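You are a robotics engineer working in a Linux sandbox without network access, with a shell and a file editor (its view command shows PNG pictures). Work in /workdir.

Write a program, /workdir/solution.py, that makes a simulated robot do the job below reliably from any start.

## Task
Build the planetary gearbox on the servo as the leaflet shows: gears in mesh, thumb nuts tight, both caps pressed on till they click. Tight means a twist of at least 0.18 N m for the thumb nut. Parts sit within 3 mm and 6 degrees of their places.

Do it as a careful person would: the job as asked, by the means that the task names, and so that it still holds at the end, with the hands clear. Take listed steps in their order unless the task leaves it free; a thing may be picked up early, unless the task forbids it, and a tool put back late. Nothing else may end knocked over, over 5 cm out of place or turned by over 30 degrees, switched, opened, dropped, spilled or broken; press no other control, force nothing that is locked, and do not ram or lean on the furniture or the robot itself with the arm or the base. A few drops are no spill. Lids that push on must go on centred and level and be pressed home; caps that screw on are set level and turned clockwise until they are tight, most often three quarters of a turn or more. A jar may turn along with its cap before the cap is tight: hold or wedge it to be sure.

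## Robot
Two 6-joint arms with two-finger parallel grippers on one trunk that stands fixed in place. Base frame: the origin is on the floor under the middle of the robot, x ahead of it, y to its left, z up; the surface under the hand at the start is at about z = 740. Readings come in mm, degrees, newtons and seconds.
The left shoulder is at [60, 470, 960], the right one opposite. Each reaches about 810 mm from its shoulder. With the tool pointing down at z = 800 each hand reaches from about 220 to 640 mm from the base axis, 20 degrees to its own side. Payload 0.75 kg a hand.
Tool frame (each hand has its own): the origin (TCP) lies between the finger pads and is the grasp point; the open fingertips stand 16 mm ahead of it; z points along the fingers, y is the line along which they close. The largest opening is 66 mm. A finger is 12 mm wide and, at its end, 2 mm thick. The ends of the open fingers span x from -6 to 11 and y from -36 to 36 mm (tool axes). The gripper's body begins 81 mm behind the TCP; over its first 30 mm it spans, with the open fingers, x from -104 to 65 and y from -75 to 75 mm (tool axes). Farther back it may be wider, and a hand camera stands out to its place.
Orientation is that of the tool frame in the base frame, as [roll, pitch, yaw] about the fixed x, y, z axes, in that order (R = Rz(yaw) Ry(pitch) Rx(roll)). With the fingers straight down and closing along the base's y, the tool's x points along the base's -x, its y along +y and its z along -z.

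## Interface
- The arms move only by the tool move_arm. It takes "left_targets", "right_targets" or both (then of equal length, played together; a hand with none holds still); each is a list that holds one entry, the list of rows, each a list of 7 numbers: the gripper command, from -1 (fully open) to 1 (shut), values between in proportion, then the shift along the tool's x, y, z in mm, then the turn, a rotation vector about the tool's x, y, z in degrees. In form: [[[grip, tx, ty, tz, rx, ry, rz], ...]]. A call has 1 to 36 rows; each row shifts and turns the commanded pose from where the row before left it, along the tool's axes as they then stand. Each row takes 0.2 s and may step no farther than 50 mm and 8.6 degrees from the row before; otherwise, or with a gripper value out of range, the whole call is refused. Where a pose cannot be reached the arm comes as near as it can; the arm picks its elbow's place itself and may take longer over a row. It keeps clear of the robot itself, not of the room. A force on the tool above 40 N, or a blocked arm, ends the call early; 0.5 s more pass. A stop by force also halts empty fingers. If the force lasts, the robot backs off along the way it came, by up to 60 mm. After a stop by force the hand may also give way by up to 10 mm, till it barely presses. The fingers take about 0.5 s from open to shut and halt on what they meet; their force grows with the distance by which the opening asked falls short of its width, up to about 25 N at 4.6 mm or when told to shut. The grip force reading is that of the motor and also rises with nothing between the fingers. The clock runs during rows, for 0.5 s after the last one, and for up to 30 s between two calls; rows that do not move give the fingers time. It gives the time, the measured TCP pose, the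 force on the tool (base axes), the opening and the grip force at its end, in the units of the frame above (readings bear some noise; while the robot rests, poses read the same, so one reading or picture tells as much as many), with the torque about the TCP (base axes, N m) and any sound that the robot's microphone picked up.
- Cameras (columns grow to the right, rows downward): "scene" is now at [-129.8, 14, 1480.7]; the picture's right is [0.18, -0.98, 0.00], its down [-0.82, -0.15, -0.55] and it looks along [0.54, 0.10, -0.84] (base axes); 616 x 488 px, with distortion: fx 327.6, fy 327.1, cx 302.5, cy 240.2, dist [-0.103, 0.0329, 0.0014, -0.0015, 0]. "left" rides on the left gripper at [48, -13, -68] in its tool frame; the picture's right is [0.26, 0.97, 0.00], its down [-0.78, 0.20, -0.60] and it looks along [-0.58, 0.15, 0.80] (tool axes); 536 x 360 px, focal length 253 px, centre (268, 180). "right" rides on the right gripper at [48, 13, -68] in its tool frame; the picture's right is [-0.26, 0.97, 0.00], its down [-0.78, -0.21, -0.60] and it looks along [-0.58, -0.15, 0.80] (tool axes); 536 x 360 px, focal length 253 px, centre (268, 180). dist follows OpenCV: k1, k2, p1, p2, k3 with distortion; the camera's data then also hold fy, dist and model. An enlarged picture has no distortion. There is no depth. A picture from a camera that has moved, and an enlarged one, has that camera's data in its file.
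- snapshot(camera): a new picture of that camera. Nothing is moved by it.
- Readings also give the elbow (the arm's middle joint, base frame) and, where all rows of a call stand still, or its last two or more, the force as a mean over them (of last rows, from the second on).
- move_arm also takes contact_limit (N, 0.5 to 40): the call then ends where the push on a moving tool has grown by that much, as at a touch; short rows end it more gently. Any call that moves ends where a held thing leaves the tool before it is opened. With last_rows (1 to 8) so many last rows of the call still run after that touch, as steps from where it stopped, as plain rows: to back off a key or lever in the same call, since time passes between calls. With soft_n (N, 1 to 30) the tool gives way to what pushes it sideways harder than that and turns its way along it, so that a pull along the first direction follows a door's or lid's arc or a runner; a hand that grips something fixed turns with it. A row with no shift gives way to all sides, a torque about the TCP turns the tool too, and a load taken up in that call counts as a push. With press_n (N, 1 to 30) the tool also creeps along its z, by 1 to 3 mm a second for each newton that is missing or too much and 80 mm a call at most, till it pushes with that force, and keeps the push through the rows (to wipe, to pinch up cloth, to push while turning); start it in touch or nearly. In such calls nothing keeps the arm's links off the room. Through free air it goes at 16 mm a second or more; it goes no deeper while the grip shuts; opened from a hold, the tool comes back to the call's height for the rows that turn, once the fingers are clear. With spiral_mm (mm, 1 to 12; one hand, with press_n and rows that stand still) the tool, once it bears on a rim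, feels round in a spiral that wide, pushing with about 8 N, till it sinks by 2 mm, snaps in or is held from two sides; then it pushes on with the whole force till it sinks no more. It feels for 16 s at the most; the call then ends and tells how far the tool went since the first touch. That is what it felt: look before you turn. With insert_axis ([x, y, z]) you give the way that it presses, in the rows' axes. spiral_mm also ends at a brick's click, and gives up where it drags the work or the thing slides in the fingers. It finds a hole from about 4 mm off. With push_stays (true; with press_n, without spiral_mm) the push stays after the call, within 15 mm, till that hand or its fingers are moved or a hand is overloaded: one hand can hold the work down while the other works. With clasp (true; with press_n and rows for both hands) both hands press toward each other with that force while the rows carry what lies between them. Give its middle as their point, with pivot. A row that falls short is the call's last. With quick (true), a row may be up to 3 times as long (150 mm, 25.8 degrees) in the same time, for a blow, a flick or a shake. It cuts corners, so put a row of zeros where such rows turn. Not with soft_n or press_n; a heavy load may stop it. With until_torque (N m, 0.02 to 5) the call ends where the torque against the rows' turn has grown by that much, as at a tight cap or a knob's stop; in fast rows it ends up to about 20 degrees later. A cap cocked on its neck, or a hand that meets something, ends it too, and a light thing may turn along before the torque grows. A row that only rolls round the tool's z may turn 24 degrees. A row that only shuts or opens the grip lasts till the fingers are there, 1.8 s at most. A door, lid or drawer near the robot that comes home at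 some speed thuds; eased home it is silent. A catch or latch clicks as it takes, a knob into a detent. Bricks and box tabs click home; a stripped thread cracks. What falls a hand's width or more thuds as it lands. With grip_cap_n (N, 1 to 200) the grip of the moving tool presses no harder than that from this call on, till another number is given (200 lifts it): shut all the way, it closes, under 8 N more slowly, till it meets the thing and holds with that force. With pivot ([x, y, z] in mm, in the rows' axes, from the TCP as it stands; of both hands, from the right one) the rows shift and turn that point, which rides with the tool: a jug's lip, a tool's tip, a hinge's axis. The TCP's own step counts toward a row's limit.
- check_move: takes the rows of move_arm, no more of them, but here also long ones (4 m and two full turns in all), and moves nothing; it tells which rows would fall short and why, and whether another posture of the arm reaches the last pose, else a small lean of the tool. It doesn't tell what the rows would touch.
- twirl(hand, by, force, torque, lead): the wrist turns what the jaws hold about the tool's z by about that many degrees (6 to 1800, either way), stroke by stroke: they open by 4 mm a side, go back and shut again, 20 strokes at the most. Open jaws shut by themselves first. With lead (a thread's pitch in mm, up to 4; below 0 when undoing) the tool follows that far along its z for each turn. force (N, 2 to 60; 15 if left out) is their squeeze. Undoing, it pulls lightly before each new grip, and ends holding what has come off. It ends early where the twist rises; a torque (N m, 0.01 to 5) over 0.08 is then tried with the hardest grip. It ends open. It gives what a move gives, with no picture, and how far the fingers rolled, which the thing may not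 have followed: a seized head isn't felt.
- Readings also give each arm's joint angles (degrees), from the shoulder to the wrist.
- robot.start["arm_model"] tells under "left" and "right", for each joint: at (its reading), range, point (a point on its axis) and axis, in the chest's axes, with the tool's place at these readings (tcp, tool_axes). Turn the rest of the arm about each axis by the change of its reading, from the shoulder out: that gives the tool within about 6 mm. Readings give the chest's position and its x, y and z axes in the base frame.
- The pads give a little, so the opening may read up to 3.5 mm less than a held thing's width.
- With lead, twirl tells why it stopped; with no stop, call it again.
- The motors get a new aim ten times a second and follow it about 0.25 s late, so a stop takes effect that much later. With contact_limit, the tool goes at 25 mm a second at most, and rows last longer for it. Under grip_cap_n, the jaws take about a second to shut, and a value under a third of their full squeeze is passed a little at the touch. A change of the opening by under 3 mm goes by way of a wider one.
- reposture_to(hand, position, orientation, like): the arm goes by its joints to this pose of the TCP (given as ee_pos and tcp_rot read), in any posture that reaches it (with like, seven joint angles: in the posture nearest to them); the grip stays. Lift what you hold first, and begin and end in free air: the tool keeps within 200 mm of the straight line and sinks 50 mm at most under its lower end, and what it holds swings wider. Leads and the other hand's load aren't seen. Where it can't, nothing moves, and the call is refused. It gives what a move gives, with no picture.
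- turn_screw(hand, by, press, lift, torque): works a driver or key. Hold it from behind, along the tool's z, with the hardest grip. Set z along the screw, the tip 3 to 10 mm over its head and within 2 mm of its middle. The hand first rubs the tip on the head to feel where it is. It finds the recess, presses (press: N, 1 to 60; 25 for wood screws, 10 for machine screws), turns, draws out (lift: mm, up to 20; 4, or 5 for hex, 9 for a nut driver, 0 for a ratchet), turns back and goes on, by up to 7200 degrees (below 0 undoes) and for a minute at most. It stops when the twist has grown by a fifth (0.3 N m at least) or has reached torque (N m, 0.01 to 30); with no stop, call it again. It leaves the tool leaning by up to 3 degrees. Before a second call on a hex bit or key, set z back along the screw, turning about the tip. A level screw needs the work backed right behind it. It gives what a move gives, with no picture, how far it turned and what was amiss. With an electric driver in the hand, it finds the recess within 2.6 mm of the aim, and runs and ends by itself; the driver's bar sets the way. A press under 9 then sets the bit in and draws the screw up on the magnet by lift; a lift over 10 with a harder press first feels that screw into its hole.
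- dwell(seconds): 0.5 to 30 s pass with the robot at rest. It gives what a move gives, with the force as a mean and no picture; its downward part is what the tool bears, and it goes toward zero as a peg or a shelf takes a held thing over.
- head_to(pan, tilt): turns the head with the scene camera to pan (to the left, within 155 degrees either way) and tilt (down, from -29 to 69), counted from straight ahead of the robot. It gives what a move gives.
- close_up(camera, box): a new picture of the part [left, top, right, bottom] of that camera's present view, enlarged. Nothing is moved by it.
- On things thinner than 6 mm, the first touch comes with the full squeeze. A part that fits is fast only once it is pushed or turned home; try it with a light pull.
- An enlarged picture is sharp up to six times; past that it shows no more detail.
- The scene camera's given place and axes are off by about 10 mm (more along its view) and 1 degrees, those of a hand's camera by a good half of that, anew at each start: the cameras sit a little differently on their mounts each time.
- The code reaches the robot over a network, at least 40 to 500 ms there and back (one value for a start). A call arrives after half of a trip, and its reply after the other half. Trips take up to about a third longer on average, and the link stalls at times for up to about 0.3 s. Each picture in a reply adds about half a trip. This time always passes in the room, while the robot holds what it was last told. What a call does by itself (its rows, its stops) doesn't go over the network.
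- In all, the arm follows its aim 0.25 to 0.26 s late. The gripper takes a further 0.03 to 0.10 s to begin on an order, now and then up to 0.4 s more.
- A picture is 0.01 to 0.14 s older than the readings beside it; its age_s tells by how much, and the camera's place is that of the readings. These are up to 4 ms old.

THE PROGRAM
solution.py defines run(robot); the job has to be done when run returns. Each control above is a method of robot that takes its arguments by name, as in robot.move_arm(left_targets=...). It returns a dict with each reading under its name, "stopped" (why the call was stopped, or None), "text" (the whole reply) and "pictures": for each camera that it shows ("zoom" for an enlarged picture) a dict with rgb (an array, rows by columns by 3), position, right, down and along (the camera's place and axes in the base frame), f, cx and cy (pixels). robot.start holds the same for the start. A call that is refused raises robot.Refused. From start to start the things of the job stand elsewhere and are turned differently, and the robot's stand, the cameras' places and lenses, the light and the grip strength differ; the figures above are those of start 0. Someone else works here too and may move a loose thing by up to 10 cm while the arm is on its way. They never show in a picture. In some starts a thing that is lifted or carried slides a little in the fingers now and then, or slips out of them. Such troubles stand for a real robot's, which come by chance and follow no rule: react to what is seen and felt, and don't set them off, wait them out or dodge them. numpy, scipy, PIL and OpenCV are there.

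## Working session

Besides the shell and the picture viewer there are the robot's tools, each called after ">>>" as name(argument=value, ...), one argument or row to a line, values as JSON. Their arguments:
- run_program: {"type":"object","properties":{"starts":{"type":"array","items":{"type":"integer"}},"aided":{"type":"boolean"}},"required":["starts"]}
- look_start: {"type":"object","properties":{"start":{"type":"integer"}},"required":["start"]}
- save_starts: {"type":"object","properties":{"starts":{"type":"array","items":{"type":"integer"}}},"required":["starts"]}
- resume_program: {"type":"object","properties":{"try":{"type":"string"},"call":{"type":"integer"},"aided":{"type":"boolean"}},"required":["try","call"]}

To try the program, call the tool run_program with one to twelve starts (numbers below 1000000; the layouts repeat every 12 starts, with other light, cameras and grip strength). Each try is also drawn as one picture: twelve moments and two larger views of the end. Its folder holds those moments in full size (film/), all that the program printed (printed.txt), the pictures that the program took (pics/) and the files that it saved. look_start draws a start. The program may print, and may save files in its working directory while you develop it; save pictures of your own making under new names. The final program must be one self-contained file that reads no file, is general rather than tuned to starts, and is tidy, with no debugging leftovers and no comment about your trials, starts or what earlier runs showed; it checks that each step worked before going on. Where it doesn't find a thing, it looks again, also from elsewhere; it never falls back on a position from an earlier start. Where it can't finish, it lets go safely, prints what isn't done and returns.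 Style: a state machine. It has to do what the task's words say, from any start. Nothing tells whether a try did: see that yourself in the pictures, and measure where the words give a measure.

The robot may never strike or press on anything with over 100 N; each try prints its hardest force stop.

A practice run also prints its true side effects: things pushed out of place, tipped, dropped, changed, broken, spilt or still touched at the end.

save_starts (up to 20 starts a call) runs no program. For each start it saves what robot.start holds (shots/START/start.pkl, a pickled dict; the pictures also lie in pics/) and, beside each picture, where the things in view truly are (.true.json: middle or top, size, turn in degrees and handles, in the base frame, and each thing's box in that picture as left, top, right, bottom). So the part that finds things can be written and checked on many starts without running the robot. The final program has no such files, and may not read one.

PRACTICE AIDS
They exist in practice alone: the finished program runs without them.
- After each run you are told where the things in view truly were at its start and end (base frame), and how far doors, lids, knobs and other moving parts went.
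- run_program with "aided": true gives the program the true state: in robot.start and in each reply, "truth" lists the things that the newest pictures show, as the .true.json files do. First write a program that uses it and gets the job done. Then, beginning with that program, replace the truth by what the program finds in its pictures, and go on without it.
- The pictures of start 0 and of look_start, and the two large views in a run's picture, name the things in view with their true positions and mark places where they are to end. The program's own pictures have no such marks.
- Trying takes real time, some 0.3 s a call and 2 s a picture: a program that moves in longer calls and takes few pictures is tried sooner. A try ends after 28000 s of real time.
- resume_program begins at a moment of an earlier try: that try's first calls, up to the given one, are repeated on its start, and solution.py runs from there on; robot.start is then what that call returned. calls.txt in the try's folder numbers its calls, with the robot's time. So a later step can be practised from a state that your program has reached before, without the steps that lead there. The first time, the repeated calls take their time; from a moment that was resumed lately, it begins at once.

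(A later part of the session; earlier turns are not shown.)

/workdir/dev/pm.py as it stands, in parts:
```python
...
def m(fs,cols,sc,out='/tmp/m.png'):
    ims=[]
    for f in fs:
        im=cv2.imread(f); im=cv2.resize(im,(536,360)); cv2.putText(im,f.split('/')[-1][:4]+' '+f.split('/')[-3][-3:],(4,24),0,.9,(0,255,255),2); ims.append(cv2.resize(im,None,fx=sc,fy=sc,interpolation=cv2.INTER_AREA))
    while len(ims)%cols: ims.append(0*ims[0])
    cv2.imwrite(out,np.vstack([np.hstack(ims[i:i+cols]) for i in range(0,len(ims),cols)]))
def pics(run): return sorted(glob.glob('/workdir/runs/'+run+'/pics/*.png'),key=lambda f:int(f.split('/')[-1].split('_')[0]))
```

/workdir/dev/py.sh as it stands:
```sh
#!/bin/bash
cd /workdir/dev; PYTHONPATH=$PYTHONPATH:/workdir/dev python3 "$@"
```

>>> run_program(
  starts=[300,301,302,303,304,305,306,307,308,309,310,311],
  aided=false,
)

```text
start 300: the program ran to its end; ended at 1592 s after 798 calls; force stops 0; side effects: none; picture: runs/034_start300/film.png
truly, at the start (base frame, mm): gearbox servo middle [540.0, 120.0, 794.0], turned -90.0 degrees; ring gear middle [594.0, 287.0, 758.0], turned -74.0 degrees; flanged bush middle [575.0, 384.0, 760.0], turned 61.0 degrees; planet gear middle [661.0, 434.0, 760.0], turned 39.0 degrees; flanged bush middle [401.0, 38.0, 760.0], turned 143.0 degrees; planet gear middle [503.0, 389.0, 760.0], turned -86.0 degrees; flanged bush middle [419.0, 191.0, 760.0], turned 179.0 degrees; planet gear middle [301.0, 177.0, 751.0], turned 35.0 degrees; sun gear middle [331.0, 268.0, 755.0], turned 149.0 degrees; spacer sleeve middle [334.0, -185.0, 755.0], turned -152.0 degrees; spacer sleeve middle [324.0, 46.0, 755.0], turned 76.0 degrees; spacer sleeve middle [405.0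, -172.0, 764.0], turned -119.0 degrees; gearbox cover middle [609.0, -134.0, 760.0], turned -93.0 degrees; magnet cap middle [354.0, 209.0, 747.0], turned -4.0 degrees; thumb nut middle [481.0, 308.0, 756.0], turned 139.0 degrees; thumb nut middle [348.0, -44.0, 747.0], turned 89.0 degrees
truly, at the end (base frame, mm): gearbox servo middle [527.0, 144.0, 794.0], turned -101.0 degrees; ring gear middle [526.0, 144.0, 802.0], turned -72.0 degrees; flanged bush middle [507.0, 122.0, 808.0], turned -55.0 degrees; planet gear middle [556.0, 139.0, 809.0], turned -30.0 degrees; flanged bush middle [517.0, 172.0, 808.0], turned -71.0 degrees; planet gear middle [507.0, 122.0, 809.0], turned 151.0 degrees; flanged bush middle [556.0, 138.0, 808.0], turned 140.0 degrees; planet gear middle [517.0, 172.0, 809.0], turned -180.0 degrees; sun gear middle [527.0, 144.0, 813.0], turned 113.0 degrees; spacer sleeve middle [547.0, 83.0, 808.0], turned 11.0 degrees; spacer sleeve middle [464.0, 156.0, 808.0], turned 123.0 degrees; spacer sleeve middle [569.0, 192.0, 808.0], turned 180.0 degrees; gearbox cover middle [526.0, 144.0, 834.0], turned -101.0 degrees; magnet cap middle [527.0, 144.0, 836.0], turned -99.0 degrees; thumb nut middle [547.0, 83.0, 834.0], turned -80.0 degrees; thumb nut middle [464.0, 157.0, 834.0], turned 143.0 degrees
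ring gear on: -1.4 mm from its seat
flanged bush on: -0.8 mm from its seat
flanged bush on: +0.2 mm from its seat
flanged bush on: +1.0 mm from its seat
planet gear on: -0.2 mm from its seat
planet gear on: +0.4 mm from its seat
planet gear on: -0.3 mm from its seat
sun gear on: +0.4 mm from its seat
magnet cap on: -0.5 mm from its seat, clicked
spacer sleeve on: -0.4 mm from its seat
spacer sleeve on: -1.6 mm from its seat
spacer sleeve on: -1.1 mm from its seat
cover on: -1.6 mm from its seat
thumb nut on: it bore 0.33 N m
thumb nut on: it bore 0.28 N m
thumb nut on: it bore 0.30 N m
encoder cap on: -0.8 mm from its seat, clicked

start 301: the program ran to its end; ended at 1964 s after 1093 calls; force stops 0; side effects: none; picture: runs/034_start301/film.png
truly, at the start (base frame, mm): gearbox servo middle [550.0, 120.0, 794.0], turned -88.0 degrees; ring gear middle [613.0, 290.0, 758.0], turned -88.0 degrees; flanged bush middle [650.0, 62.0, 760.0], turned -20.0 degrees; planet gear middle [661.0, 121.0, 760.0], turned 75.0 degrees; flanged bush middle [521.0, 391.0, 760.0], turned -155.0 degrees; planet gear middle [524.0, 301.0, 760.0], turned 173.0 degrees; flanged bush middle [414.0, 167.0, 760.0], turned 44.0 degrees; planet gear middle [279.0, 234.0, 751.0], turned 69.0 degrees; sun gear middle [337.0, 65.0, 755.0], turned 112.0 degrees; spacer sleeve middle [499.0, -121.0, 764.0], turned -79.0 degrees; spacer sleeve middle [542.0, -188.0, 764.0], turned -125.0 degrees; spacer sleeve middle [268.0, 33.0, 755.0], turned -91.0 degrees; gearbox cover middle [610.0, -66.0, 760.0], turned -88.0 degrees; magnet cap middle [351.0, 438.0, 747.0], turned 27.0 degrees; thumb nut middle [415.0, 0.0, 756.0], turned -25.0 degrees; thumb nut middle [368.0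, 244.0, 747.0], turned 134.0 degrees
truly, at the end (base frame, mm): gearbox servo middle [521.0, 150.0, 794.0], turned -91.0 degrees; ring gear middle [521.0, 149.0, 802.0], turned -86.0 degrees; planet gear middle [551.0, 149.0, 809.0], turned 58.0 degrees; flanged bush middle [506.0, 176.0, 808.0], turned -35.0 degrees; planet gear middle [506.0, 125.0, 809.0], turned 120.0 degrees; flanged bush middle [506.0, 124.0, 808.0], turned 27.0 degrees; planet gear middle [506.0, 176.0, 809.0], turned -120.0 degrees; sun gear middle [521.0, 150.0, 813.0], turned 163.0 degrees; spacer sleeve middle [554.0, 204.0, 808.0], turned -127.0 degrees; spacer sleeve middle [552.0, 93.0, 808.0], turned 66.0 degrees; spacer sleeve middle [457.0, 151.0, 808.0], turned 76.0 degrees; gearbox cover middle [521.0, 149.0, 834.0], turned -91.0 degrees; magnet cap middle [521.0, 150.0, 836.0], turned 32.0 degrees; thumb nut middle [552.0, 94.0, 834.0], turned 97.0 degrees; thumb nut middle [554.0, 205.0, 834.0], turned -72.0 degrees; thumb nut middle [457.0, 151.0, 834.0], turned 137.0 degrees
Setback: the left arm was stopped on its way
ring gear on: -0.6 mm from its seat
flanged bush on: +0.9 mm from its seat
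flanged bush on: -0.6 mm from its seat
Setback: the left arm was stopped on its way
Setback: the flanged bush is not on its post
flanged bush on: +2.2 mm from its seat
planet gear on: +0.2 mm from its seat
planet gear on: +0.1 mm from its seat
planet gear on: +0.7 mm from its seat
sun gear on: +0.4 mm from its seat
magnet cap on: -0.5 mm from its seat, clicked
spacer sleeve on: -0.9 mm from its seat
spacer sleeve on: -1.0 mm from its seat
spacer sleeve on: -1.4 mm from its seat
Setback: the right arm was stopped on its way
cover on: -1.6 mm from its seat
thumb nut on: it bore 0.25 N m
thumb nut on: it bore 0.32 N m
Setback: the left arm was stopped on its way
Setback: the left arm was stopped on its way
thumb nut on: it bore 0.21 N m
encoder cap on: -1.4 mm from its seat, clicked

start 302: the program ran to its end; ended at 1394 s after 851 calls; force stops 0; side effects: none; picture: runs/034_start302/film.png
truly, at the start (base frame, mm): gearbox servo middle [540.0, 120.0, 794.0], turned -90.0 degrees; ring gear middle [591.0, 311.0, 758.0], turned 89.0 degrees; flanged bush middle [484.0, 446.0, 751.0], turned -133.0 degrees; planet gear middle [585.0, 443.0, 757.0], turned -170.0 degrees; flanged bush middle [414.0, 353.0, 760.0], turned -137.0 degrees; planet gear middle [326.0, 362.0, 751.0], turned -137.0 degrees; flanged bush middle [271.0, 353.0, 751.0], turned -27.0 degrees; planet gear middle [483.0, 357.0, 760.0], turned 161.0 degrees; sun gear middle [386.0, 188.0, 760.0], turned 74.0 degrees; spacer sleeve middle [474.0, -208.0, 755.0], turned 129.0 degrees; spacer sleeve middle [320.0, -5.0, 755.0], turned 150.0 degrees; gearbox cover middle [595.0, -67.0, 760.0], turned -90.0 degrees; magnet cap middle [657.0, 215.0, 756.0], turned -179.0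 degrees; thumb nut middle [298.0, 115.0, 747.0], turned -138.0 degrees; thumb nut middle [388.0, -243.0, 747.0], turned -36.0 degrees; thumb nut middle [333.0, 44.0, 747.0], turned 94.0 degrees
truly, at the end (base frame, mm): gearbox servo middle [522.0, 145.0, 794.0], turned -101.0 degrees; ring gear middle [522.0, 145.0, 802.0], turned 92.0 degrees; flanged bush middle [502.0, 123.0, 808.0], turned 13.0 degrees; planet gear middle [502.0, 123.0, 809.0], turned 135.0 degrees; flanged bush middle [552.0, 139.0, 808.0], turned -134.0 degrees; planet gear middle [512.0, 173.0, 809.0], turned -12.0 degrees; flanged bush middle [512.0, 173.0, 808.0], turned 145.0 degrees; planet gear middle [551.0, 139.0, 809.0], turned 166.0 degrees; sun gear middle [522.0, 145.0, 813.0], turned 64.0 degrees; spacer sleeve middle [459.0, 157.0, 808.0], turned -150.0 degrees; spacer sleeve middle [543.0, 84.0, 808.0], turned 112.0 degrees; spacer sleeve middle [564.0, 193.0, 808.0], turned 80.0 degrees; gearbox cover middle [522.0, 145.0, 834.0], turned -101.0 degrees; magnet cap middle [522.0, 145.0, 836.0], turned 125.0 degrees; thumb nut middle [564.0, 193.0, 834.0], turned -20.0 degrees; thumb nut middle [543.0, 84.0, 834.0], turned 112.0 degrees
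ring gear on: -0.5 mm from its seat
flanged bush on: +1.9 mm from its seat
flanged bush on: +1.0 mm from its seat
flanged bush on: +0.4 mm from its seat
planet gear on: +0.4 mm from its seat
planet gear on: +0.3 mm from its seat
planet gear on: +0.9 mm from its seat
sun gear on: +0.7 mm from its seat
magnet cap on: +0.1 mm from its seat, clicked
spacer sleeve on: -1.2 mm from its seat
spacer sleeve on: -1.4 mm from its seat
spacer sleeve on: -1.6 mm from its seat
cover on: -1.9 mm from its seat
thumb nut on: it bore 0.30 N m
thumb nut on: it bore 0.33 N m
thumb nut on: it bore 0.23 N m
encoder cap on: -1.0 mm from its seat, clicked

start 303: the program ran to its end; ended at 1423 s after 849 calls; force stops 0; side effects: none; picture: runs/034_start303/film.png
truly, at the start (base frame, mm): gearbox servo middle [501.0, 115.0, 794.0], turned 8.0 degrees; ring gear middle [533.0, 299.0, 758.0], turned -131.0 degrees; flanged bush middle [284.0, 306.0, 751.0], turned 44.0 degrees; planet gear middle [607.0, 429.0, 760.0], turned -47.0 degrees; flanged bush middle [324.0, 143.0, 751.0], turned -53.0 degrees; planet gear middle [656.0, 160.0, 760.0], turned -117.0 degrees; flanged bush middle [407.0, 392.0, 760.0], turned 160.0 degrees; planet gear middle [757.0, 404.0, 751.0], turned 73.0 degrees; sun gear middle [422.0, 311.0, 764.0], turned 111.0 degrees; spacer sleeve middle [343.0, 306.0, 755.0], turned -160.0 degrees; spacer sleeve middle [617.0, 65.0, 764.0], turned -152.0 degrees; spacer sleeve middle [547.0, -172.0, 764.0], turned -32.0 degrees; gearbox cover middle [605.0, -64.0, 760.0], turned -8.0 degrees; magnet cap middle [510.0, 429.0, 756.0], turned 0.0 degrees; thumb nut middle [346.0, 235.0, 747.0], turned 28.0 degrees; thumb nut middle [605.0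, -180.0, 756.0], turned -18.0 degrees
truly, at the end (base frame, mm): gearbox servo middle [505.0, 120.0, 794.0], turned 16.0 degrees; ring gear middle [505.0, 121.0, 802.0], turned -137.0 degrees; planet gear middle [497.0, 149.0, 809.0], turned -8.0 degrees; flanged bush middle [484.0, 99.0, 808.0], turned 178.0 degrees; planet gear middle [485.0, 99.0, 809.0], turned 143.0 degrees; flanged bush middle [497.0, 149.0, 808.0], turned -82.0 degrees; planet gear middle [534.0, 114.0, 809.0], turned 83.0 degrees; sun gear middle [505.0, 120.0, 813.0], turned 175.0 degrees; spacer sleeve middle [443.0, 136.0, 808.0], turned -145.0 degrees; spacer sleeve middle [549.0, 166.0, 808.0], turned 9.0 degrees; spacer sleeve middle [522.0, 59.0, 808.0], turned 153.0 degrees; gearbox cover middle [505.0, 121.0, 834.0], turned 136.0 degrees; magnet cap middle [505.0, 120.0, 836.0], turned -84.0 degrees; thumb nut middle [443.0, 136.0, 834.0], turned 95.0 degrees; thumb nut middle [549.0, 166.0, 834.0], turned 177.0 degrees; thumb nut middle [522.0, 59.0, 834.0], turned 153.0 degrees
ring gear on: -0.4 mm from its seat
flanged bush on: -1.3 mm from its seat
flanged bush on: +0.7 mm from its seat
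flanged bush on: +1.9 mm from its seat
planet gear on: -0.2 mm from its seat
planet gear on: +0.6 mm from its seat
planet gear on: +1.0 mm from its seat
sun gear on: +0.6 mm from its seat
magnet cap on: -0.1 mm from its seat, clicked
spacer sleeve on: -0.8 mm from its seat
spacer sleeve on: -1.7 mm from its seat
spacer sleeve on: -0.9 mm from its seat
cover on: -1.2 mm from its seat
thumb nut on: it bore 0.25 N m
thumb nut on: it bore 0.34 N m
thumb nut on: it bore 0.37 N m
encoder cap on: -7.1 mm from its seat, clicked

start 304: the program ran to its end; ended at 1589 s after 868 calls; force stops 0; side effects: none; picture: runs/034_start304/film.png
truly, at the start (base frame, mm): gearbox servo middle [540.0, 120.0, 794.0], turned -90.0 degrees; ring gear middle [536.0, 368.0, 758.0], turned 152.0 degrees; flanged bush middle [320.0, 189.0, 751.0], turned -115.0 degrees; planet gear middle [412.0, 285.0, 760.0], turned -147.0 degrees; flanged bush middle [387.0, 60.0, 751.0], turned -160.0 degrees; planet gear middle [657.0, 116.0, 760.0], turned 73.0 degrees; flanged bush middle [347.0, 104.0, 751.0], turned 168.0 degrees; planet gear middle [730.0, 417.0, 751.0], turned 175.0 degrees; sun gear middle [272.0, 183.0, 755.0], turned 165.0 degrees; spacer sleeve middle [381.0, 228.0, 747.0], turned 97.0 degrees; spacer sleeve middle [307.0, -98.0, 755.0], turned 137.0 degrees; spacer sleeve middle [350.0, -173.0, 755.0], turned -140.0 degrees; gearbox cover middle [609.0, -51.0, 760.0], turned 92.0 degrees; magnet cap middle [421.0, 414.0, 756.0], turned 96.0 degrees; thumb nut middle [546.0, -172.0, 756.0], turned 94.0 degrees; thumb nut middle [298.0, 130.0, 747.0], turned 26.0 degrees
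truly, at the end (base frame, mm): gearbox servo middle [518.0, 151.0, 794.0], turned -98.0 degrees; ring gear middle [518.0, 150.0, 802.0], turned 151.0 degrees; flanged bush middle [499.0, 128.0, 808.0], turned 134.0 degrees; planet gear middle [508.0, 179.0, 809.0], turned -18.0 degrees; flanged bush middle [507.0, 179.0, 808.0], turned -18.0 degrees; planet gear middle [499.0, 128.0, 809.0], turned 74.0 degrees; sun gear middle [518.0, 151.0, 813.0], turned -111.0 degrees; spacer sleeve middle [455.0, 160.0, 808.0], turned 114.0 degrees; spacer sleeve middle [541.0, 91.0, 808.0], turned -54.0 degrees; spacer sleeve middle [557.0, 201.0, 808.0], turned 158.0 degrees; gearbox cover middle [518.0, 150.0, 834.0], turned -99.0 degrees; magnet cap middle [518.0, 151.0, 836.0], turned 35.0 degrees; thumb nut middle [558.0, 201.0, 834.0], turned -111.0 degrees; thumb nut middle [455.0, 160.0, 834.0], turned 88.0 degrees; thumb nut middle [541.0, 91.0, 834.0], turned 57.0 degrees; encoder cap middle [518.0, 150.0, 844.0], turned 135.0 degrees
ring gear on: -0.8 mm from its seat
flanged bush on: -0.3 mm from its seat
flanged bush on: -0.3 mm from its seat
flanged bush on: +1.5 mm from its seat
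planet gear on: +0.1 mm from its seat
planet gear on: +0.7 mm from its seat
planet gear on: +0.7 mm from its seat
sun gear on: +0.4 mm from its seat
magnet cap on: +0.3 mm from its seat, clicked
spacer sleeve on: -1.1 mm from its seat
spacer sleeve on: -1.4 mm from its seat
spacer sleeve on: -0.5 mm from its seat
Setback: the left arm was stopped on its way
cover on: -2.1 mm from its seat
thumb nut on: it bore 0.30 N m
thumb nut on: it bore 0.23 N m
thumb nut on: it bore 0.27 N m
encoder cap on: -1.6 mm from its seat, clicked

start 305: the program ran to its end; ended at 1411 s after 844 calls; force stops 0; side effects: none; picture: runs/034_start305/film.png
truly, at the start (base frame, mm): gearbox servo middle [540.0, 120.0, 794.0], turned -90.0 degrees; ring gear middle [607.0, 300.0, 758.0], turned -170.0 degrees; flanged bush middle [639.0, 51.0, 760.0], turned -177.0 degrees; planet gear middle [481.0, 366.0, 760.0], turned 78.0 degrees; flanged bush middle [343.0, 29.0, 751.0], turned 141.0 degrees; planet gear middle [570.0, 397.0, 760.0], turned -90.0 degrees; flanged bush middle [318.0, 300.0, 751.0], turned 136.0 degrees; planet gear middle [461.0, 432.0, 760.0], turned 34.0 degrees; sun gear middle [668.0, 198.0, 764.0], turned 169.0 degrees; spacer sleeve middle [304.0, 58.0, 755.0], turned -135.0 degrees; spacer sleeve middle [308.0, 124.0, 755.0], turned 83.0 degrees; spacer sleeve middle [497.0, -48.0, 764.0], turned -120.0 degrees; gearbox cover middle [595.0, -67.0, 760.0], turned -90.0 degrees; magnet cap middle [332.0, 414.0, 747.0], turned -102.0 degrees; thumb nut middle [428.0, -34.0, 756.0], turned 173.0 degrees; thumb nut middle [346.0, 178.0, 747.0], turned -66.0 degrees
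truly, at the end (base frame, mm): gearbox servo middle [522.0, 145.0, 794.0], turned -104.0 degrees; ring gear middle [522.0, 145.0, 802.0], turned 174.0 degrees; flanged bush middle [501.0, 124.0, 808.0], turned 95.0 degrees; planet gear middle [550.0, 138.0, 809.0], turned 54.0 degrees; flanged bush middle [513.0, 173.0, 808.0], turned -78.0 degrees; planet gear middle [513.0, 173.0, 809.0], turned -5.0 degrees; flanged bush middle [551.0, 137.0, 808.0], turned 155.0 degrees; planet gear middle [501.0, 124.0, 809.0], turned 176.0 degrees; sun gear middle [522.0, 145.0, 813.0], turned 112.0 degrees; spacer sleeve middle [460.0, 161.0, 808.0], turned -89.0 degrees; spacer sleeve middle [566.0, 190.0, 808.0], turned 4.0 degrees; spacer sleeve middle [539.0, 84.0, 808.0], turned 38.0 degrees; gearbox cover middle [522.0, 145.0, 834.0], turned -104.0 degrees; magnet cap middle [522.0, 145.0, 836.0], turned -156.0 degrees; thumb nut middle [539.0, 83.0, 834.0], turned -65.0 degrees; thumb nut middle [460.0, 160.0, 834.0], turned -45.0 degrees
ring gear on: -0.5 mm from its seat
flanged bush on: +2.8 mm from its seat
flanged bush on: -0.6 mm from its seat
flanged bush on: -0.0 mm from its seat
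planet gear on: +0.7 mm from its seat
planet gear on: +0.2 mm from its seat
planet gear on: +0.6 mm from its seat
sun gear on: +0.8 mm from its seat
Setback: the magnet cap is not where it was seen
magnet cap on: -0.3 mm from its seat, clicked
spacer sleeve on: -1.1 mm from its seat
spacer sleeve on: -0.4 mm from its seat
spacer sleeve on: -1.3 mm from its seat
cover on: -1.7 mm from its seat
thumb nut on: it bore 0.37 N m
thumb nut on: it bore 0.30 N m
thumb nut on: it bore 0.28 N m
encoder cap on: -0.5 mm from its seat, clicked

start 306: the program ran to its end; ended at 1541 s after 865 calls; force stops 0; side effects: none; picture: runs/034_start306/film.png
truly, at the start (base frame, mm): gearbox servo middle [530.0, 112.0, 794.0], turned -91.0 degrees; ring gear middle [600.0, 279.0, 758.0], turned -91.0 degrees; flanged bush middle [394.0, 443.0, 751.0], turned 104.0 degrees; planet gear middle [765.0, 431.0, 751.0], turned 128.0 degrees; flanged bush middle [274.0, -2.0, 751.0], turned -162.0 degrees; planet gear middle [438.0, 411.0, 760.0], turned -90.0 degrees; flanged bush middle [511.0, 353.0, 760.0], turned -14.0 degrees; planet gear middle [408.0, 187.0, 760.0], turned 18.0 degrees; sun gear middle [309.0, 174.0, 755.0], turned -167.0 degrees; spacer sleeve middle [420.0, -130.0, 764.0], turned -21.0 degrees; spacer sleeve middle [645.0, 145.0, 764.0], turned 128.0 degrees; spacer sleeve middle [653.0, 27.0, 764.0], turned -125.0 degrees; gearbox cover middle [575.0, -124.0, 760.0], turned 4.0 degrees; magnet cap middle [476.0, 366.0, 756.0], turned 16.0 degrees; thumb nut middle [311.0, -128.0, 747.0], turned -19.0 degrees; thumb nut middle [452.0, -2.0, 756.0], turned -114.0 degrees
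truly, at the end (base frame, mm): gearbox servo middle [524.0, 131.0, 794.0], turned -94.0 degrees; ring gear middle [523.0, 132.0, 802.0], turned -127.0 degrees; flanged bush middle [507.0, 107.0, 808.0], turned -58.0 degrees; planet gear middle [553.0, 129.0, 809.0], turned -175.0 degrees; planet gear middle [510.0, 158.0, 809.0], turned 33.0 degrees; flanged bush middle [511.0, 158.0, 808.0], turned 114.0 degrees; planet gear middle [507.0, 107.0, 809.0], turned 2.0 degrees; sun gear middle [524.0, 131.0, 813.0], turned -177.0 degrees; spacer sleeve middle [552.0, 74.0, 808.0], turned 150.0 degrees; spacer sleeve middle [559.0, 184.0, 808.0], turned 27.0 degrees; spacer sleeve middle [460.0, 136.0, 808.0], turned -22.0 degrees; gearbox cover middle [523.0, 131.0, 834.0], turned 26.0 degrees; magnet cap middle [524.0, 131.0, 836.0], turned -33.0 degrees; thumb nut middle [552.0, 74.0, 834.0], turned 110.0 degrees; thumb nut middle [560.0, 184.0, 834.0], turned 11.0 degrees; thumb nut middle [460.0, 136.0, 834.0], turned 112.0 degrees
Setback: the planet gear is not where it was seen
Setback: the left arm was stopped on its way
ring gear on: -0.4 mm from its seat
flanged bush on: -1.0 mm from its seat
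flanged bush on: +0.3 mm from its seat
flanged bush on: +1.4 mm from its seat
planet gear on: -0.1 mm from its seat
planet gear on: +0.5 mm from its seat
planet gear on: +0.1 mm from its seat
sun gear on: -0.0 mm from its seat
magnet cap on: -0.5 mm from its seat, clicked
spacer sleeve on: -0.8 mm from its seat
spacer sleeve on: -1.2 mm from its seat
spacer sleeve on: -1.0 mm from its seat
cover on: -2.7 mm from its seat
thumb nut on: it bore 0.22 N m
thumb nut on: it bore 0.24 N m
thumb nut on: it bore 0.28 N m
encoder cap on: -2.1 mm from its seat, clicked

start 307: the program ran to its end; ended at 1492 s after 922 calls; force stops 0; side effects: none; picture: runs/034_start307/film.png
truly, at the start (base frame, mm): gearbox servo middle [483.0, 138.0, 794.0], turned 90.0 degrees; ring gear middle [558.0, 296.0, 758.0], turned 173.0 degrees; flanged bush middle [584.0, 151.0, 760.0], turned -176.0 degrees; planet gear middle [618.0, 415.0, 760.0], turned -46.0 degrees; flanged bush middle [676.0, 197.0, 760.0], turned 96.0 degrees; planet gear middle [682.0, 445.0, 756.0], turned 90.0 degrees; flanged bush middle [674.0, 62.0, 760.0], turned -57.0 degrees; planet gear middle [343.0, 207.0, 751.0], turned 16.0 degrees; sun gear middle [357.0, 281.0, 755.0], turned 53.0 degrees; spacer sleeve middle [476.0, 308.0, 764.0], turned -174.0 degrees; spacer sleeve middle [444.0, -94.0, 764.0], turned -33.0 degrees; spacer sleeve middle [376.0, 2.0, 755.0], turned -12.0 degrees; gearbox cover middle [610.0, -72.0, 760.0], turned -90.0 degrees; magnet cap middle [296.0, 294.0, 747.0], turned -131.0 degrees; thumb nut middle [581.0, -207.0, 752.0], turned -174.0 degrees; thumb nut middle [323.0, -147.0, 747.0], turned 1.0 degrees
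truly, at the end (base frame, mm): gearbox servo middle [483.0, 145.0, 794.0], turned 97.0 degrees; ring gear middle [483.0, 144.0, 802.0], turned -168.0 degrees; flanged bush middle [453.0, 141.0, 808.0], turned -20.0 degrees; planet gear middle [453.0, 141.0, 809.0], turned -174.0 degrees; flanged bush middle [494.0, 172.0, 808.0], turned -165.0 degrees; planet gear middle [501.0, 121.0, 809.0], turned 36.0 degrees; planet gear middle [494.0, 172.0, 809.0], turned 124.0 degrees; sun gear middle [483.0, 145.0, 813.0], turned 84.0 degrees; spacer sleeve middle [458.0, 86.0, 808.0], turned -20.0 degrees; spacer sleeve middle [546.0, 152.0, 808.0], turned -98.0 degrees; spacer sleeve middle [444.0, 195.0, 808.0], turned -8.0 degrees; gearbox cover middle [483.0, 144.0, 834.0], turned -23.0 degrees; magnet cap middle [483.0, 145.0, 836.0], turned -88.0 degrees; thumb nut middle [546.0, 153.0, 834.0], turned 119.0 degrees; thumb nut middle [458.0, 85.0, 834.0], turned 116.0 degrees; thumb nut middle [444.0, 195.0, 834.0], turned -145.0 degrees
ring gear on: -0.8 mm from its seat
flanged bush on: +2.2 mm from its seat
flanged bush on: +0.3 mm from its seat
flanged bush on: +1.5 mm from its seat
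planet gear on: +0.2 mm from its seat
planet gear on: +0.8 mm from its seat
planet gear on: +1.3 mm from its seat
sun gear on: +0.9 mm from its seat
magnet cap on: -0.8 mm from its seat, clicked
spacer sleeve on: -0.3 mm from its seat
spacer sleeve on: -1.5 mm from its seat
spacer sleeve on: -2.3 mm from its seat
cover on: -1.2 mm from its seat
thumb nut on: it bore 0.30 N m
thumb nut on: it bore 0.30 N m
thumb nut on: it bore 0.24 N m
encoder cap on: -0.6 mm from its seat, clicked

start 308: the program ran to its end; ended at 1365 s after 820 calls; force stops 0; side effects: none; picture: runs/034_start308/film.png
truly, at the start (base frame, mm): gearbox servo middle [540.0, 120.0, 794.0], turned -90.0 degrees; ring gear middle [608.0, 288.0, 758.0], turned -90.0 degrees; flanged bush middle [429.0, -38.0, 760.0], turned -156.0 degrees; planet gear middle [319.0, 307.0, 751.0], turned 124.0 degrees; flanged bush middle [285.0, 154.0, 751.0], turned -152.0 degrees; planet gear middle [695.0, 447.0, 751.0], turned -100.0 degrees; flanged bush middle [386.0, 290.0, 751.0], turned -107.0 degrees; planet gear middle [632.0, 433.0, 760.0], turned 108.0 degrees; sun gear middle [429.0, 105.0, 764.0], turned 122.0 degrees; spacer sleeve middle [387.0, 215.0, 755.0], turned 5.0 degrees; spacer sleeve middle [647.0, 125.0, 764.0], turned 48.0 degrees; spacer sleeve middle [376.0, -25.0, 755.0], turned 54.0 degrees; gearbox cover middle [595.0, -67.0, 760.0], turned -90.0 degrees; magnet cap middle [575.0, 397.0, 756.0], turned -64.0 degrees; thumb nut middle [432.0, 43.0, 756.0], turned 102.0 degrees; thumb nut middle [346.0, 103.0, 747.0], turned -115.0 degrees
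truly, at the end (base frame, mm): gearbox servo middle [524.0, 141.0, 794.0], turned -98.0 degrees; ring gear middle [524.0, 141.0, 802.0], turned -88.0 degrees; flanged bush middle [505.0, 118.0, 808.0], turned 163.0 degrees; planet gear middle [554.0, 138.0, 809.0], turned 116.0 degrees; planet gear middle [505.0, 118.0, 809.0], turned -107.0 degrees; flanged bush middle [513.0, 169.0, 808.0], turned 41.0 degrees; planet gear middle [513.0, 169.0, 809.0], turned 102.0 degrees; sun gear middle [524.0, 141.0, 813.0], turned 161.0 degrees; spacer sleeve middle [562.0, 192.0, 808.0], turned -112.0 degrees; spacer sleeve middle [548.0, 82.0, 808.0], turned 173.0 degrees; spacer sleeve middle [460.0, 150.0, 808.0], turned 102.0 degrees; gearbox cover middle [523.0, 142.0, 834.0], turned 142.0 degrees; magnet cap middle [524.0, 141.0, 836.0], turned -124.0 degrees; thumb nut middle [460.0, 150.0, 834.0], turned 153.0 degrees; thumb nut middle [563.0, 192.0, 834.0], turned 38.0 degrees; thumb nut middle [548.0, 82.0, 834.0], turned -75.0 degrees
ring gear on: -0.8 mm from its seat
flanged bush on: +2.1 mm from its seat
flanged bush on: -1.5 mm from its seat
flanged bush on: +0.2 mm from its seat
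planet gear on: +0.1 mm from its seat
planet gear on: -0.2 mm from its seat
planet gear on: +0.7 mm from its seat
sun gear on: +0.6 mm from its seat
magnet cap on: -0.1 mm from its seat, clicked
spacer sleeve on: -1.6 mm from its seat
spacer sleeve on: -0.7 mm from its seat
spacer sleeve on: -2.6 mm from its seat
cover on: -2.7 mm from its seat
thumb nut on: it bore 0.26 N m
thumb nut on: it bore 0.25 N m
thumb nut on: it bore 0.29 N m
encoder cap on: -1.5 mm from its seat, clicked

start 309: the program ran to its end; ended at 1467 s after 848 calls; force stops 0; side effects: none; picture: runs/034_start309/film.png
truly, at the start (base frame, mm): gearbox servo middle [540.0, 120.0, 794.0], turned -90.0 degrees; ring gear middle [590.0, 295.0, 758.0], turned -179.0 degrees; flanged bush middle [413.0, 207.0, 760.0], turned -13.0 degrees; planet gear middle [666.0, 424.0, 760.0], turned -166.0 degrees; flanged bush middle [345.0, 212.0, 751.0], turned -106.0 degrees; planet gear middle [559.0, 433.0, 760.0], turned -1.0 degrees; flanged bush middle [650.0, 163.0, 760.0], turned 122.0 degrees; planet gear middle [405.0, 445.0, 757.0], turned -91.0 degrees; sun gear middle [311.0, 277.0, 755.0], turned 99.0 degrees; spacer sleeve middle [391.0, -199.0, 755.0], turned 137.0 degrees; spacer sleeve middle [677.0, 91.0, 764.0], turned 166.0 degrees; spacer sleeve middle [391.0, 5.0, 755.0], turned 15.0 degrees; gearbox cover middle [595.0, -67.0, 760.0], turned -90.0 degrees; magnet cap middle [470.0, 281.0, 756.0], turned -21.0 degrees; thumb nut middle [330.0, 91.0, 747.0], turned -180.0 degrees; thumb nut middle [358.0, -47.0, 747.0], turned 116.0 degrees
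truly, at the end (base frame, mm): gearbox servo middle [524.0, 146.0, 794.0], turned -101.0 degrees; ring gear middle [524.0, 145.0, 802.0], turned 179.0 degrees; flanged bush middle [514.0, 174.0, 808.0], turned 41.0 degrees; planet gear middle [504.0, 124.0, 809.0], turned 72.0 degrees; flanged bush middle [553.0, 140.0, 808.0], turned -125.0 degrees; planet gear middle [553.0, 141.0, 809.0], turned -125.0 degrees; flanged bush middle [504.0, 123.0, 808.0], turned 12.0 degrees; planet gear middle [515.0, 174.0, 809.0], turned -49.0 degrees; sun gear middle [524.0, 145.0, 813.0], turned 66.0 degrees; spacer sleeve middle [461.0, 157.0, 808.0], turned -154.0 degrees; spacer sleeve middle [545.0, 85.0, 808.0], turned -172.0 degrees; spacer sleeve middle [565.0, 194.0, 808.0], turned -58.0 degrees; gearbox cover middle [524.0, 145.0, 834.0], turned 19.0 degrees; magnet cap middle [524.0, 146.0, 836.0], turned -3.0 degrees; thumb nut middle [565.0, 194.0, 834.0], turned -61.0 degrees; thumb nut middle [545.0, 85.0, 834.0], turned -143.0 degrees
ring gear on: -1.2 mm from its seat
flanged bush on: +1.6 mm from its seat
flanged bush on: -0.9 mm from its seat
flanged bush on: +0.4 mm from its seat
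planet gear on: +0.6 mm from its seat
planet gear on: +0.3 mm from its seat
planet gear on: +0.0 mm from its seat
sun gear on: +0.5 mm from its seat
magnet cap on: -0.7 mm from its seat, clicked
spacer sleeve on: -0.7 mm from its seat
spacer sleeve on: -1.5 mm from its seat
spacer sleeve on: -1.8 mm from its seat
cover on: -2.0 mm from its seat
thumb nut on: it bore 0.28 N m
thumb nut on: it bore 0.36 N m
thumb nut on: it bore 0.38 N m
encoder cap on: -1.4 mm from its seat, clicked

start 310: the program ran to its end; ended at 1676 s after 889 calls; force stops 0; side effects: none; picture: runs/034_start310/film.png
truly, at the start (base frame, mm): gearbox servo middle [540.0, 120.0, 794.0], turned -90.0 degrees; ring gear middle [608.0, 288.0, 758.0], turned -90.0 degrees; flanged bush middle [426.0, 418.0, 760.0], turned -123.0 degrees; planet gear middle [741.0, 426.0, 751.0], turned -98.0 degrees; flanged bush middle [469.0, -39.0, 760.0], turned 48.0 degrees; planet gear middle [421.0, 266.0, 760.0], turned 146.0 degrees; flanged bush middle [668.0, 111.0, 760.0], turned 67.0 degrees; planet gear middle [651.0, 198.0, 760.0], turned 153.0 degrees; sun gear middle [653.0, 392.0, 764.0], turned 40.0 degrees; spacer sleeve middle [424.0, -110.0, 764.0], turned 74.0 degrees; spacer sleeve middle [407.0, 86.0, 764.0], turned 87.0 degrees; spacer sleeve middle [312.0, -1.0, 755.0], turned -133.0 degrees; gearbox cover middle [595.0, -67.0, 760.0], turned -90.0 degrees; magnet cap middle [432.0, 319.0, 756.0], turned -43.0 degrees; thumb nut middle [348.0, 45.0, 747.0], turned 136.0 degrees; thumb nut middle [422.0, 193.0, 756.0], turned 137.0 degrees
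truly, at the end (base frame, mm): gearbox servo middle [524.0, 139.0, 794.0], turned -95.0 degrees; ring gear middle [524.0, 139.0, 802.0], turned -132.0 degrees; flanged bush middle [554.0, 136.0, 808.0], turned -127.0 degrees; planet gear middle [511.0, 165.0, 809.0], turned -9.0 degrees; flanged bush middle [511.0, 165.0, 808.0], turned -159.0 degrees; planet gear middle [554.0, 136.0, 809.0], turned 173.0 degrees; flanged bush middle [507.0, 114.0, 808.0], turned -50.0 degrees; planet gear middle [507.0, 114.0, 809.0], turned 50.0 degrees; sun gear middle [524.0, 139.0, 813.0], turned -76.0 degrees; spacer sleeve middle [551.0, 81.0, 808.0], turned -130.0 degrees; spacer sleeve middle [461.0, 143.0, 808.0], turned 41.0 degrees; spacer sleeve middle [561.0, 191.0, 808.0], turned 164.0 degrees; gearbox cover middle [524.0, 139.0, 834.0], turned 145.0 degrees; magnet cap middle [524.0, 139.0, 836.0], turned -86.0 degrees; thumb nut middle [561.0, 191.0, 834.0], turned -173.0 degrees; thumb nut middle [460.0, 144.0, 834.0], turned 140.0 degrees
ring gear on: -0.5 mm from its seat
flanged bush on: +2.5 mm from its seat
flanged bush on: -1.6 mm from its seat
flanged bush on: +0.5 mm from its seat
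planet gear on: +0.4 mm from its seat
planet gear on: -0.1 mm from its seat
planet gear on: +1.1 mm from its seat
sun gear on: +0.2 mm from its seat
magnet cap on: -0.8 mm from its seat, clicked
spacer sleeve on: -1.0 mm from its seat
spacer sleeve on: -1.1 mm from its seat
spacer sleeve on: -2.2 mm from its seat
cover on: -1.9 mm from its seat
thumb nut on: it bore 0.28 N m
thumb nut on: it bore 0.40 N m
thumb nut on: it bore 0.31 N m
encoder cap on: -1.1 mm from its seat, clicked

start 311: the program ran to its end; ended at 1421 s after 854 calls; force stops 0; side effects: none; picture: runs/034_start311/film.png
truly, at the start (base frame, mm): gearbox servo middle [540.0, 120.0, 794.0], turned -90.0 degrees; ring gear middle [608.0, 288.0, 758.0], turned -90.0 degrees; flanged bush middle [533.0, 6.0, 760.0], turned 17.0 degrees; planet gear middle [292.0, 244.0, 751.0], turned 129.0 degrees; flanged bush middle [355.0, 286.0, 751.0], turned -116.0 degrees; planet gear middle [498.0, 444.0, 757.0], turned -113.0 degrees; flanged bush middle [456.0, 298.0, 760.0], turned -49.0 degrees; planet gear middle [770.0, 369.0, 751.0], turned 89.0 degrees; sun gear middle [661.0, 137.0, 764.0], turned 79.0 degrees; spacer sleeve middle [370.0, -27.0, 755.0], turned -71.0 degrees; spacer sleeve middle [409.0, 185.0, 764.0], turned -11.0 degrees; spacer sleeve middle [366.0, 96.0, 755.0], turned 148.0 degrees; gearbox cover middle [607.0, -144.0, 760.0], turned 175.0 degrees; magnet cap middle [652.0, 208.0, 756.0], turned 45.0 degrees; thumb nut middle [481.0, -186.0, 756.0], turned 146.0 degrees; thumb nut middle [426.0, 90.0, 756.0], turned 144.0 degrees
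truly, at the end (base frame, mm): gearbox servo middle [510.0, 127.0, 794.0], turned -107.0 degrees; ring gear middle [510.0, 126.0, 802.0], turned -149.0 degrees; flanged bush middle [488.0, 106.0, 808.0], turned -52.0 degrees; planet gear middle [538.0, 118.0, 809.0], turned 166.0 degrees; flanged bush middle [538.0, 118.0, 808.0], turned -99.0 degrees; planet gear middle [503.0, 155.0, 809.0], turned 48.0 degrees; flanged bush middle [503.0, 156.0, 808.0], turned 128.0 degrees; planet gear middle [488.0, 106.0, 809.0], turned 49.0 degrees; sun gear middle [510.0, 127.0, 813.0], turned -6.0 degrees; spacer sleeve middle [449.0, 145.0, 808.0], turned -29.0 degrees; spacer sleeve middle [525.0, 65.0, 808.0], turned 93.0 degrees; spacer sleeve middle [556.0, 170.0, 808.0], turned 60.0 degrees; gearbox cover middle [511.0, 127.0, 834.0], turned -107.0 degrees; magnet cap middle [510.0, 127.0, 836.0], turned -1.0 degrees; thumb nut middle [525.0, 64.0, 834.0], turned -82.0 degrees; thumb nut middle [448.0, 145.0, 834.0], turned 91.0 degrees
ring gear on: -0.3 mm from its seat
flanged bush on: +1.0 mm from its seat
flanged bush on: -0.7 mm from its seat
flanged bush on: +0.1 mm from its seat
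planet gear on: +0.5 mm from its seat
planet gear on: +0.2 mm from its seat
planet gear on: +0.3 mm from its seat
sun gear on: +0.3 mm from its seat
magnet cap on: -0.7 mm from its seat, clicked
spacer sleeve on: -0.6 mm from its seat
spacer sleeve on: -1.0 mm from its seat
spacer sleeve on: -0.9 mm from its seat
cover on: -1.2 mm from its seat
thumb nut on: it bore 0.31 N m
thumb nut on: it bore 0.41 N m
Setback: the thumb nut is not where it was seen
thumb nut on: it bore 0.33 N m
encoder cap on: -0.8 mm from its seat, clicked
```

```bash
cd /workdir; md5sum solution.py /tmp/final_034.py; ls runs/034_start303 runs/034_start303/film; cat dev/pm.py; tail -22 runs/034_start303/calls.txt | cut -c1-260
```

```text
b8d5473c4f1f57b532ebb61dbb987993  solution.py
b8d5473c4f1f57b532ebb61dbb987993  /tmp/final_034.py
runs/034_start303:
calls.txt
film
film.png
pics
printed.txt
solution.py

runs/034_start303/film:
00_0s.png
01_47s.png
02_86s.png
03_138s.png
04_226s.png
05_314s.png
06_493s.png
07_647s.png
08_800s.png
09_987s.png
10_1156s.png
11_1423s.png
import cv2,glob,numpy as np,sys
def m(fs,cols,sc,out='/tmp/m.png'):
    ims=[]
    for f in fs:
        im=cv2.imread(f); im=cv2.resize(im,(536,360)); cv2.putText(im,f.split('/')[-1][:4]+' '+f.split('/')[-3][-3:],(4,24),0,.9,(0,255,255),2); ims.append(cv2.resize(im,None,fx=sc,fy=sc,interpolation=cv2.INTER_AREA))
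    while len(ims)%cols: ims.append(0*ims[0])
    cv2.imwrite(out,np.vstack([np.hstack(ims[i:i+cols]) for i in range(0,len(ims),cols)]))
def pics(run): return sorted(glob.glob('/workdir/runs/'+run+'/pics/*.png'),key=lambda f:int(f.split('/')[-1].split('_')[0]))
828 1385.2 s close_up
829 1386.1 s reposture_to
830 1391.3 s move_arm
831 1391.4 s close_up
832 1393.0 s move_arm
833 1395.0 s move_arm
834 1396.7 s move_arm
835 1398.9 s move_arm
836 1399.7 s reposture_to
837 1403.3 s move_arm
838 1403.4 s close_up
839 1403.6 s close_up
840 1407.0 s move_arm
841 1408.4 s move_arm
842 1410.4 s move_arm
843 1412.0 s move_arm
844 1413.2 s move_arm
845 1415.4 s move_arm
846 1415.5 s close_up
847 1417.6 s close_up
848 1418.8 s reposture_to
849 1422.5 s move_arm
```

View /workdir/runs/034_start303/film.png

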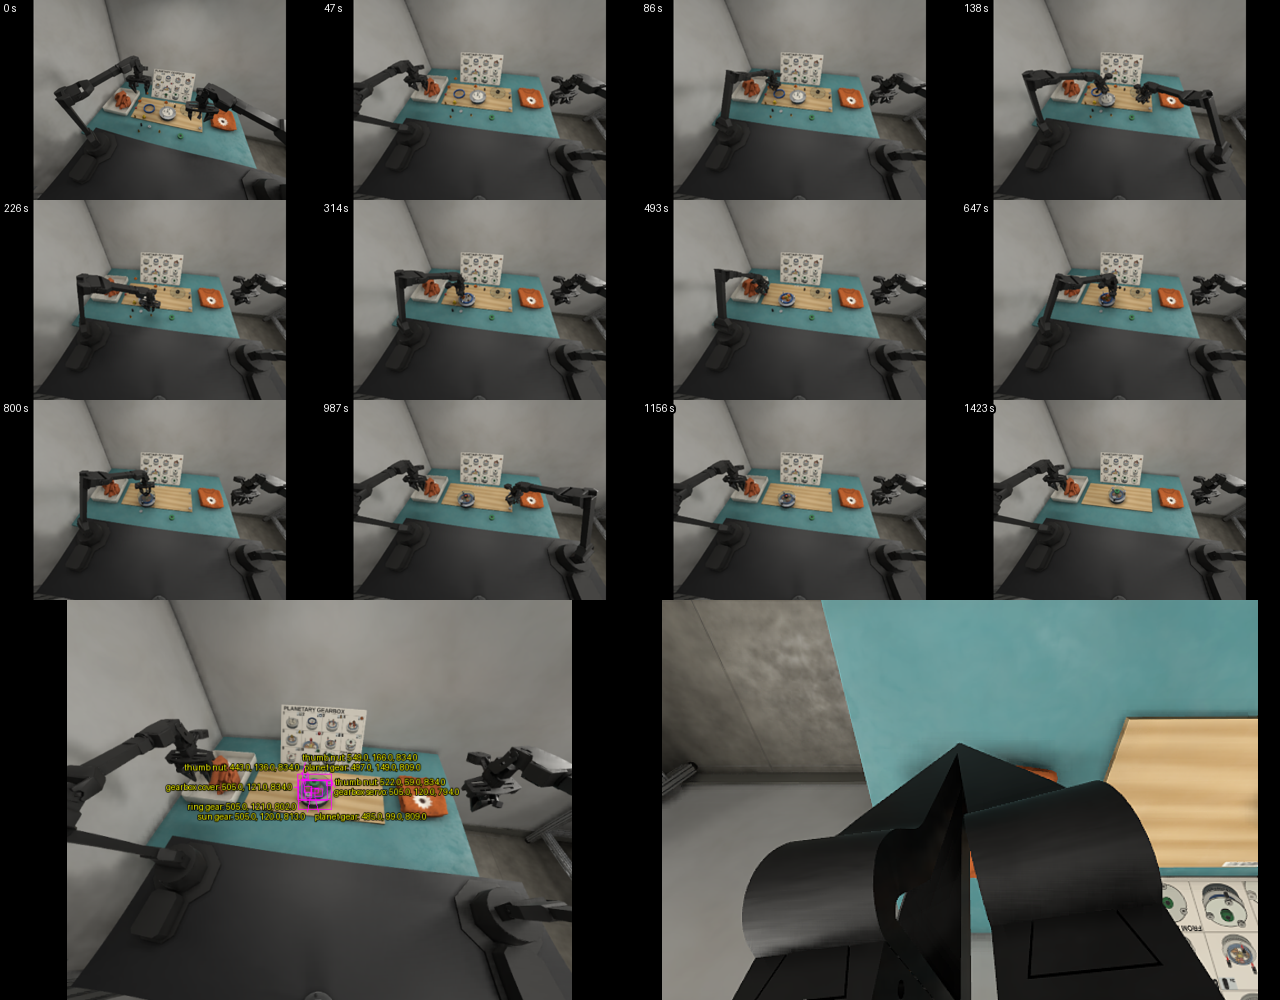

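```bash
cd /workdir/dev; cat > /tmp/v.py <<'EOF'
import sys; sys.path.insert(0,'/workdir/dev')
from pm import *
import shutil
m([pics('034_start%d'%s)[-1] for s in range(300,312)],4,0.8,'/tmp/m1.png')
m([pics('034_start%d'%s)[-2] for s in range(300,312)],4,0.8,'/tmp/m2.png')
print([f.split('/')[-1] for f in pics('034_start303')[-8:]])
EOF
./py.sh /tmp/v.py
```

```text
['888_zoom.png', '889_zoom.png', '890_zoom.png', '893_zoom.png', '900_zoom.png', '901_zoom.png', '908_zoom.png', '909_zoom.png']
```

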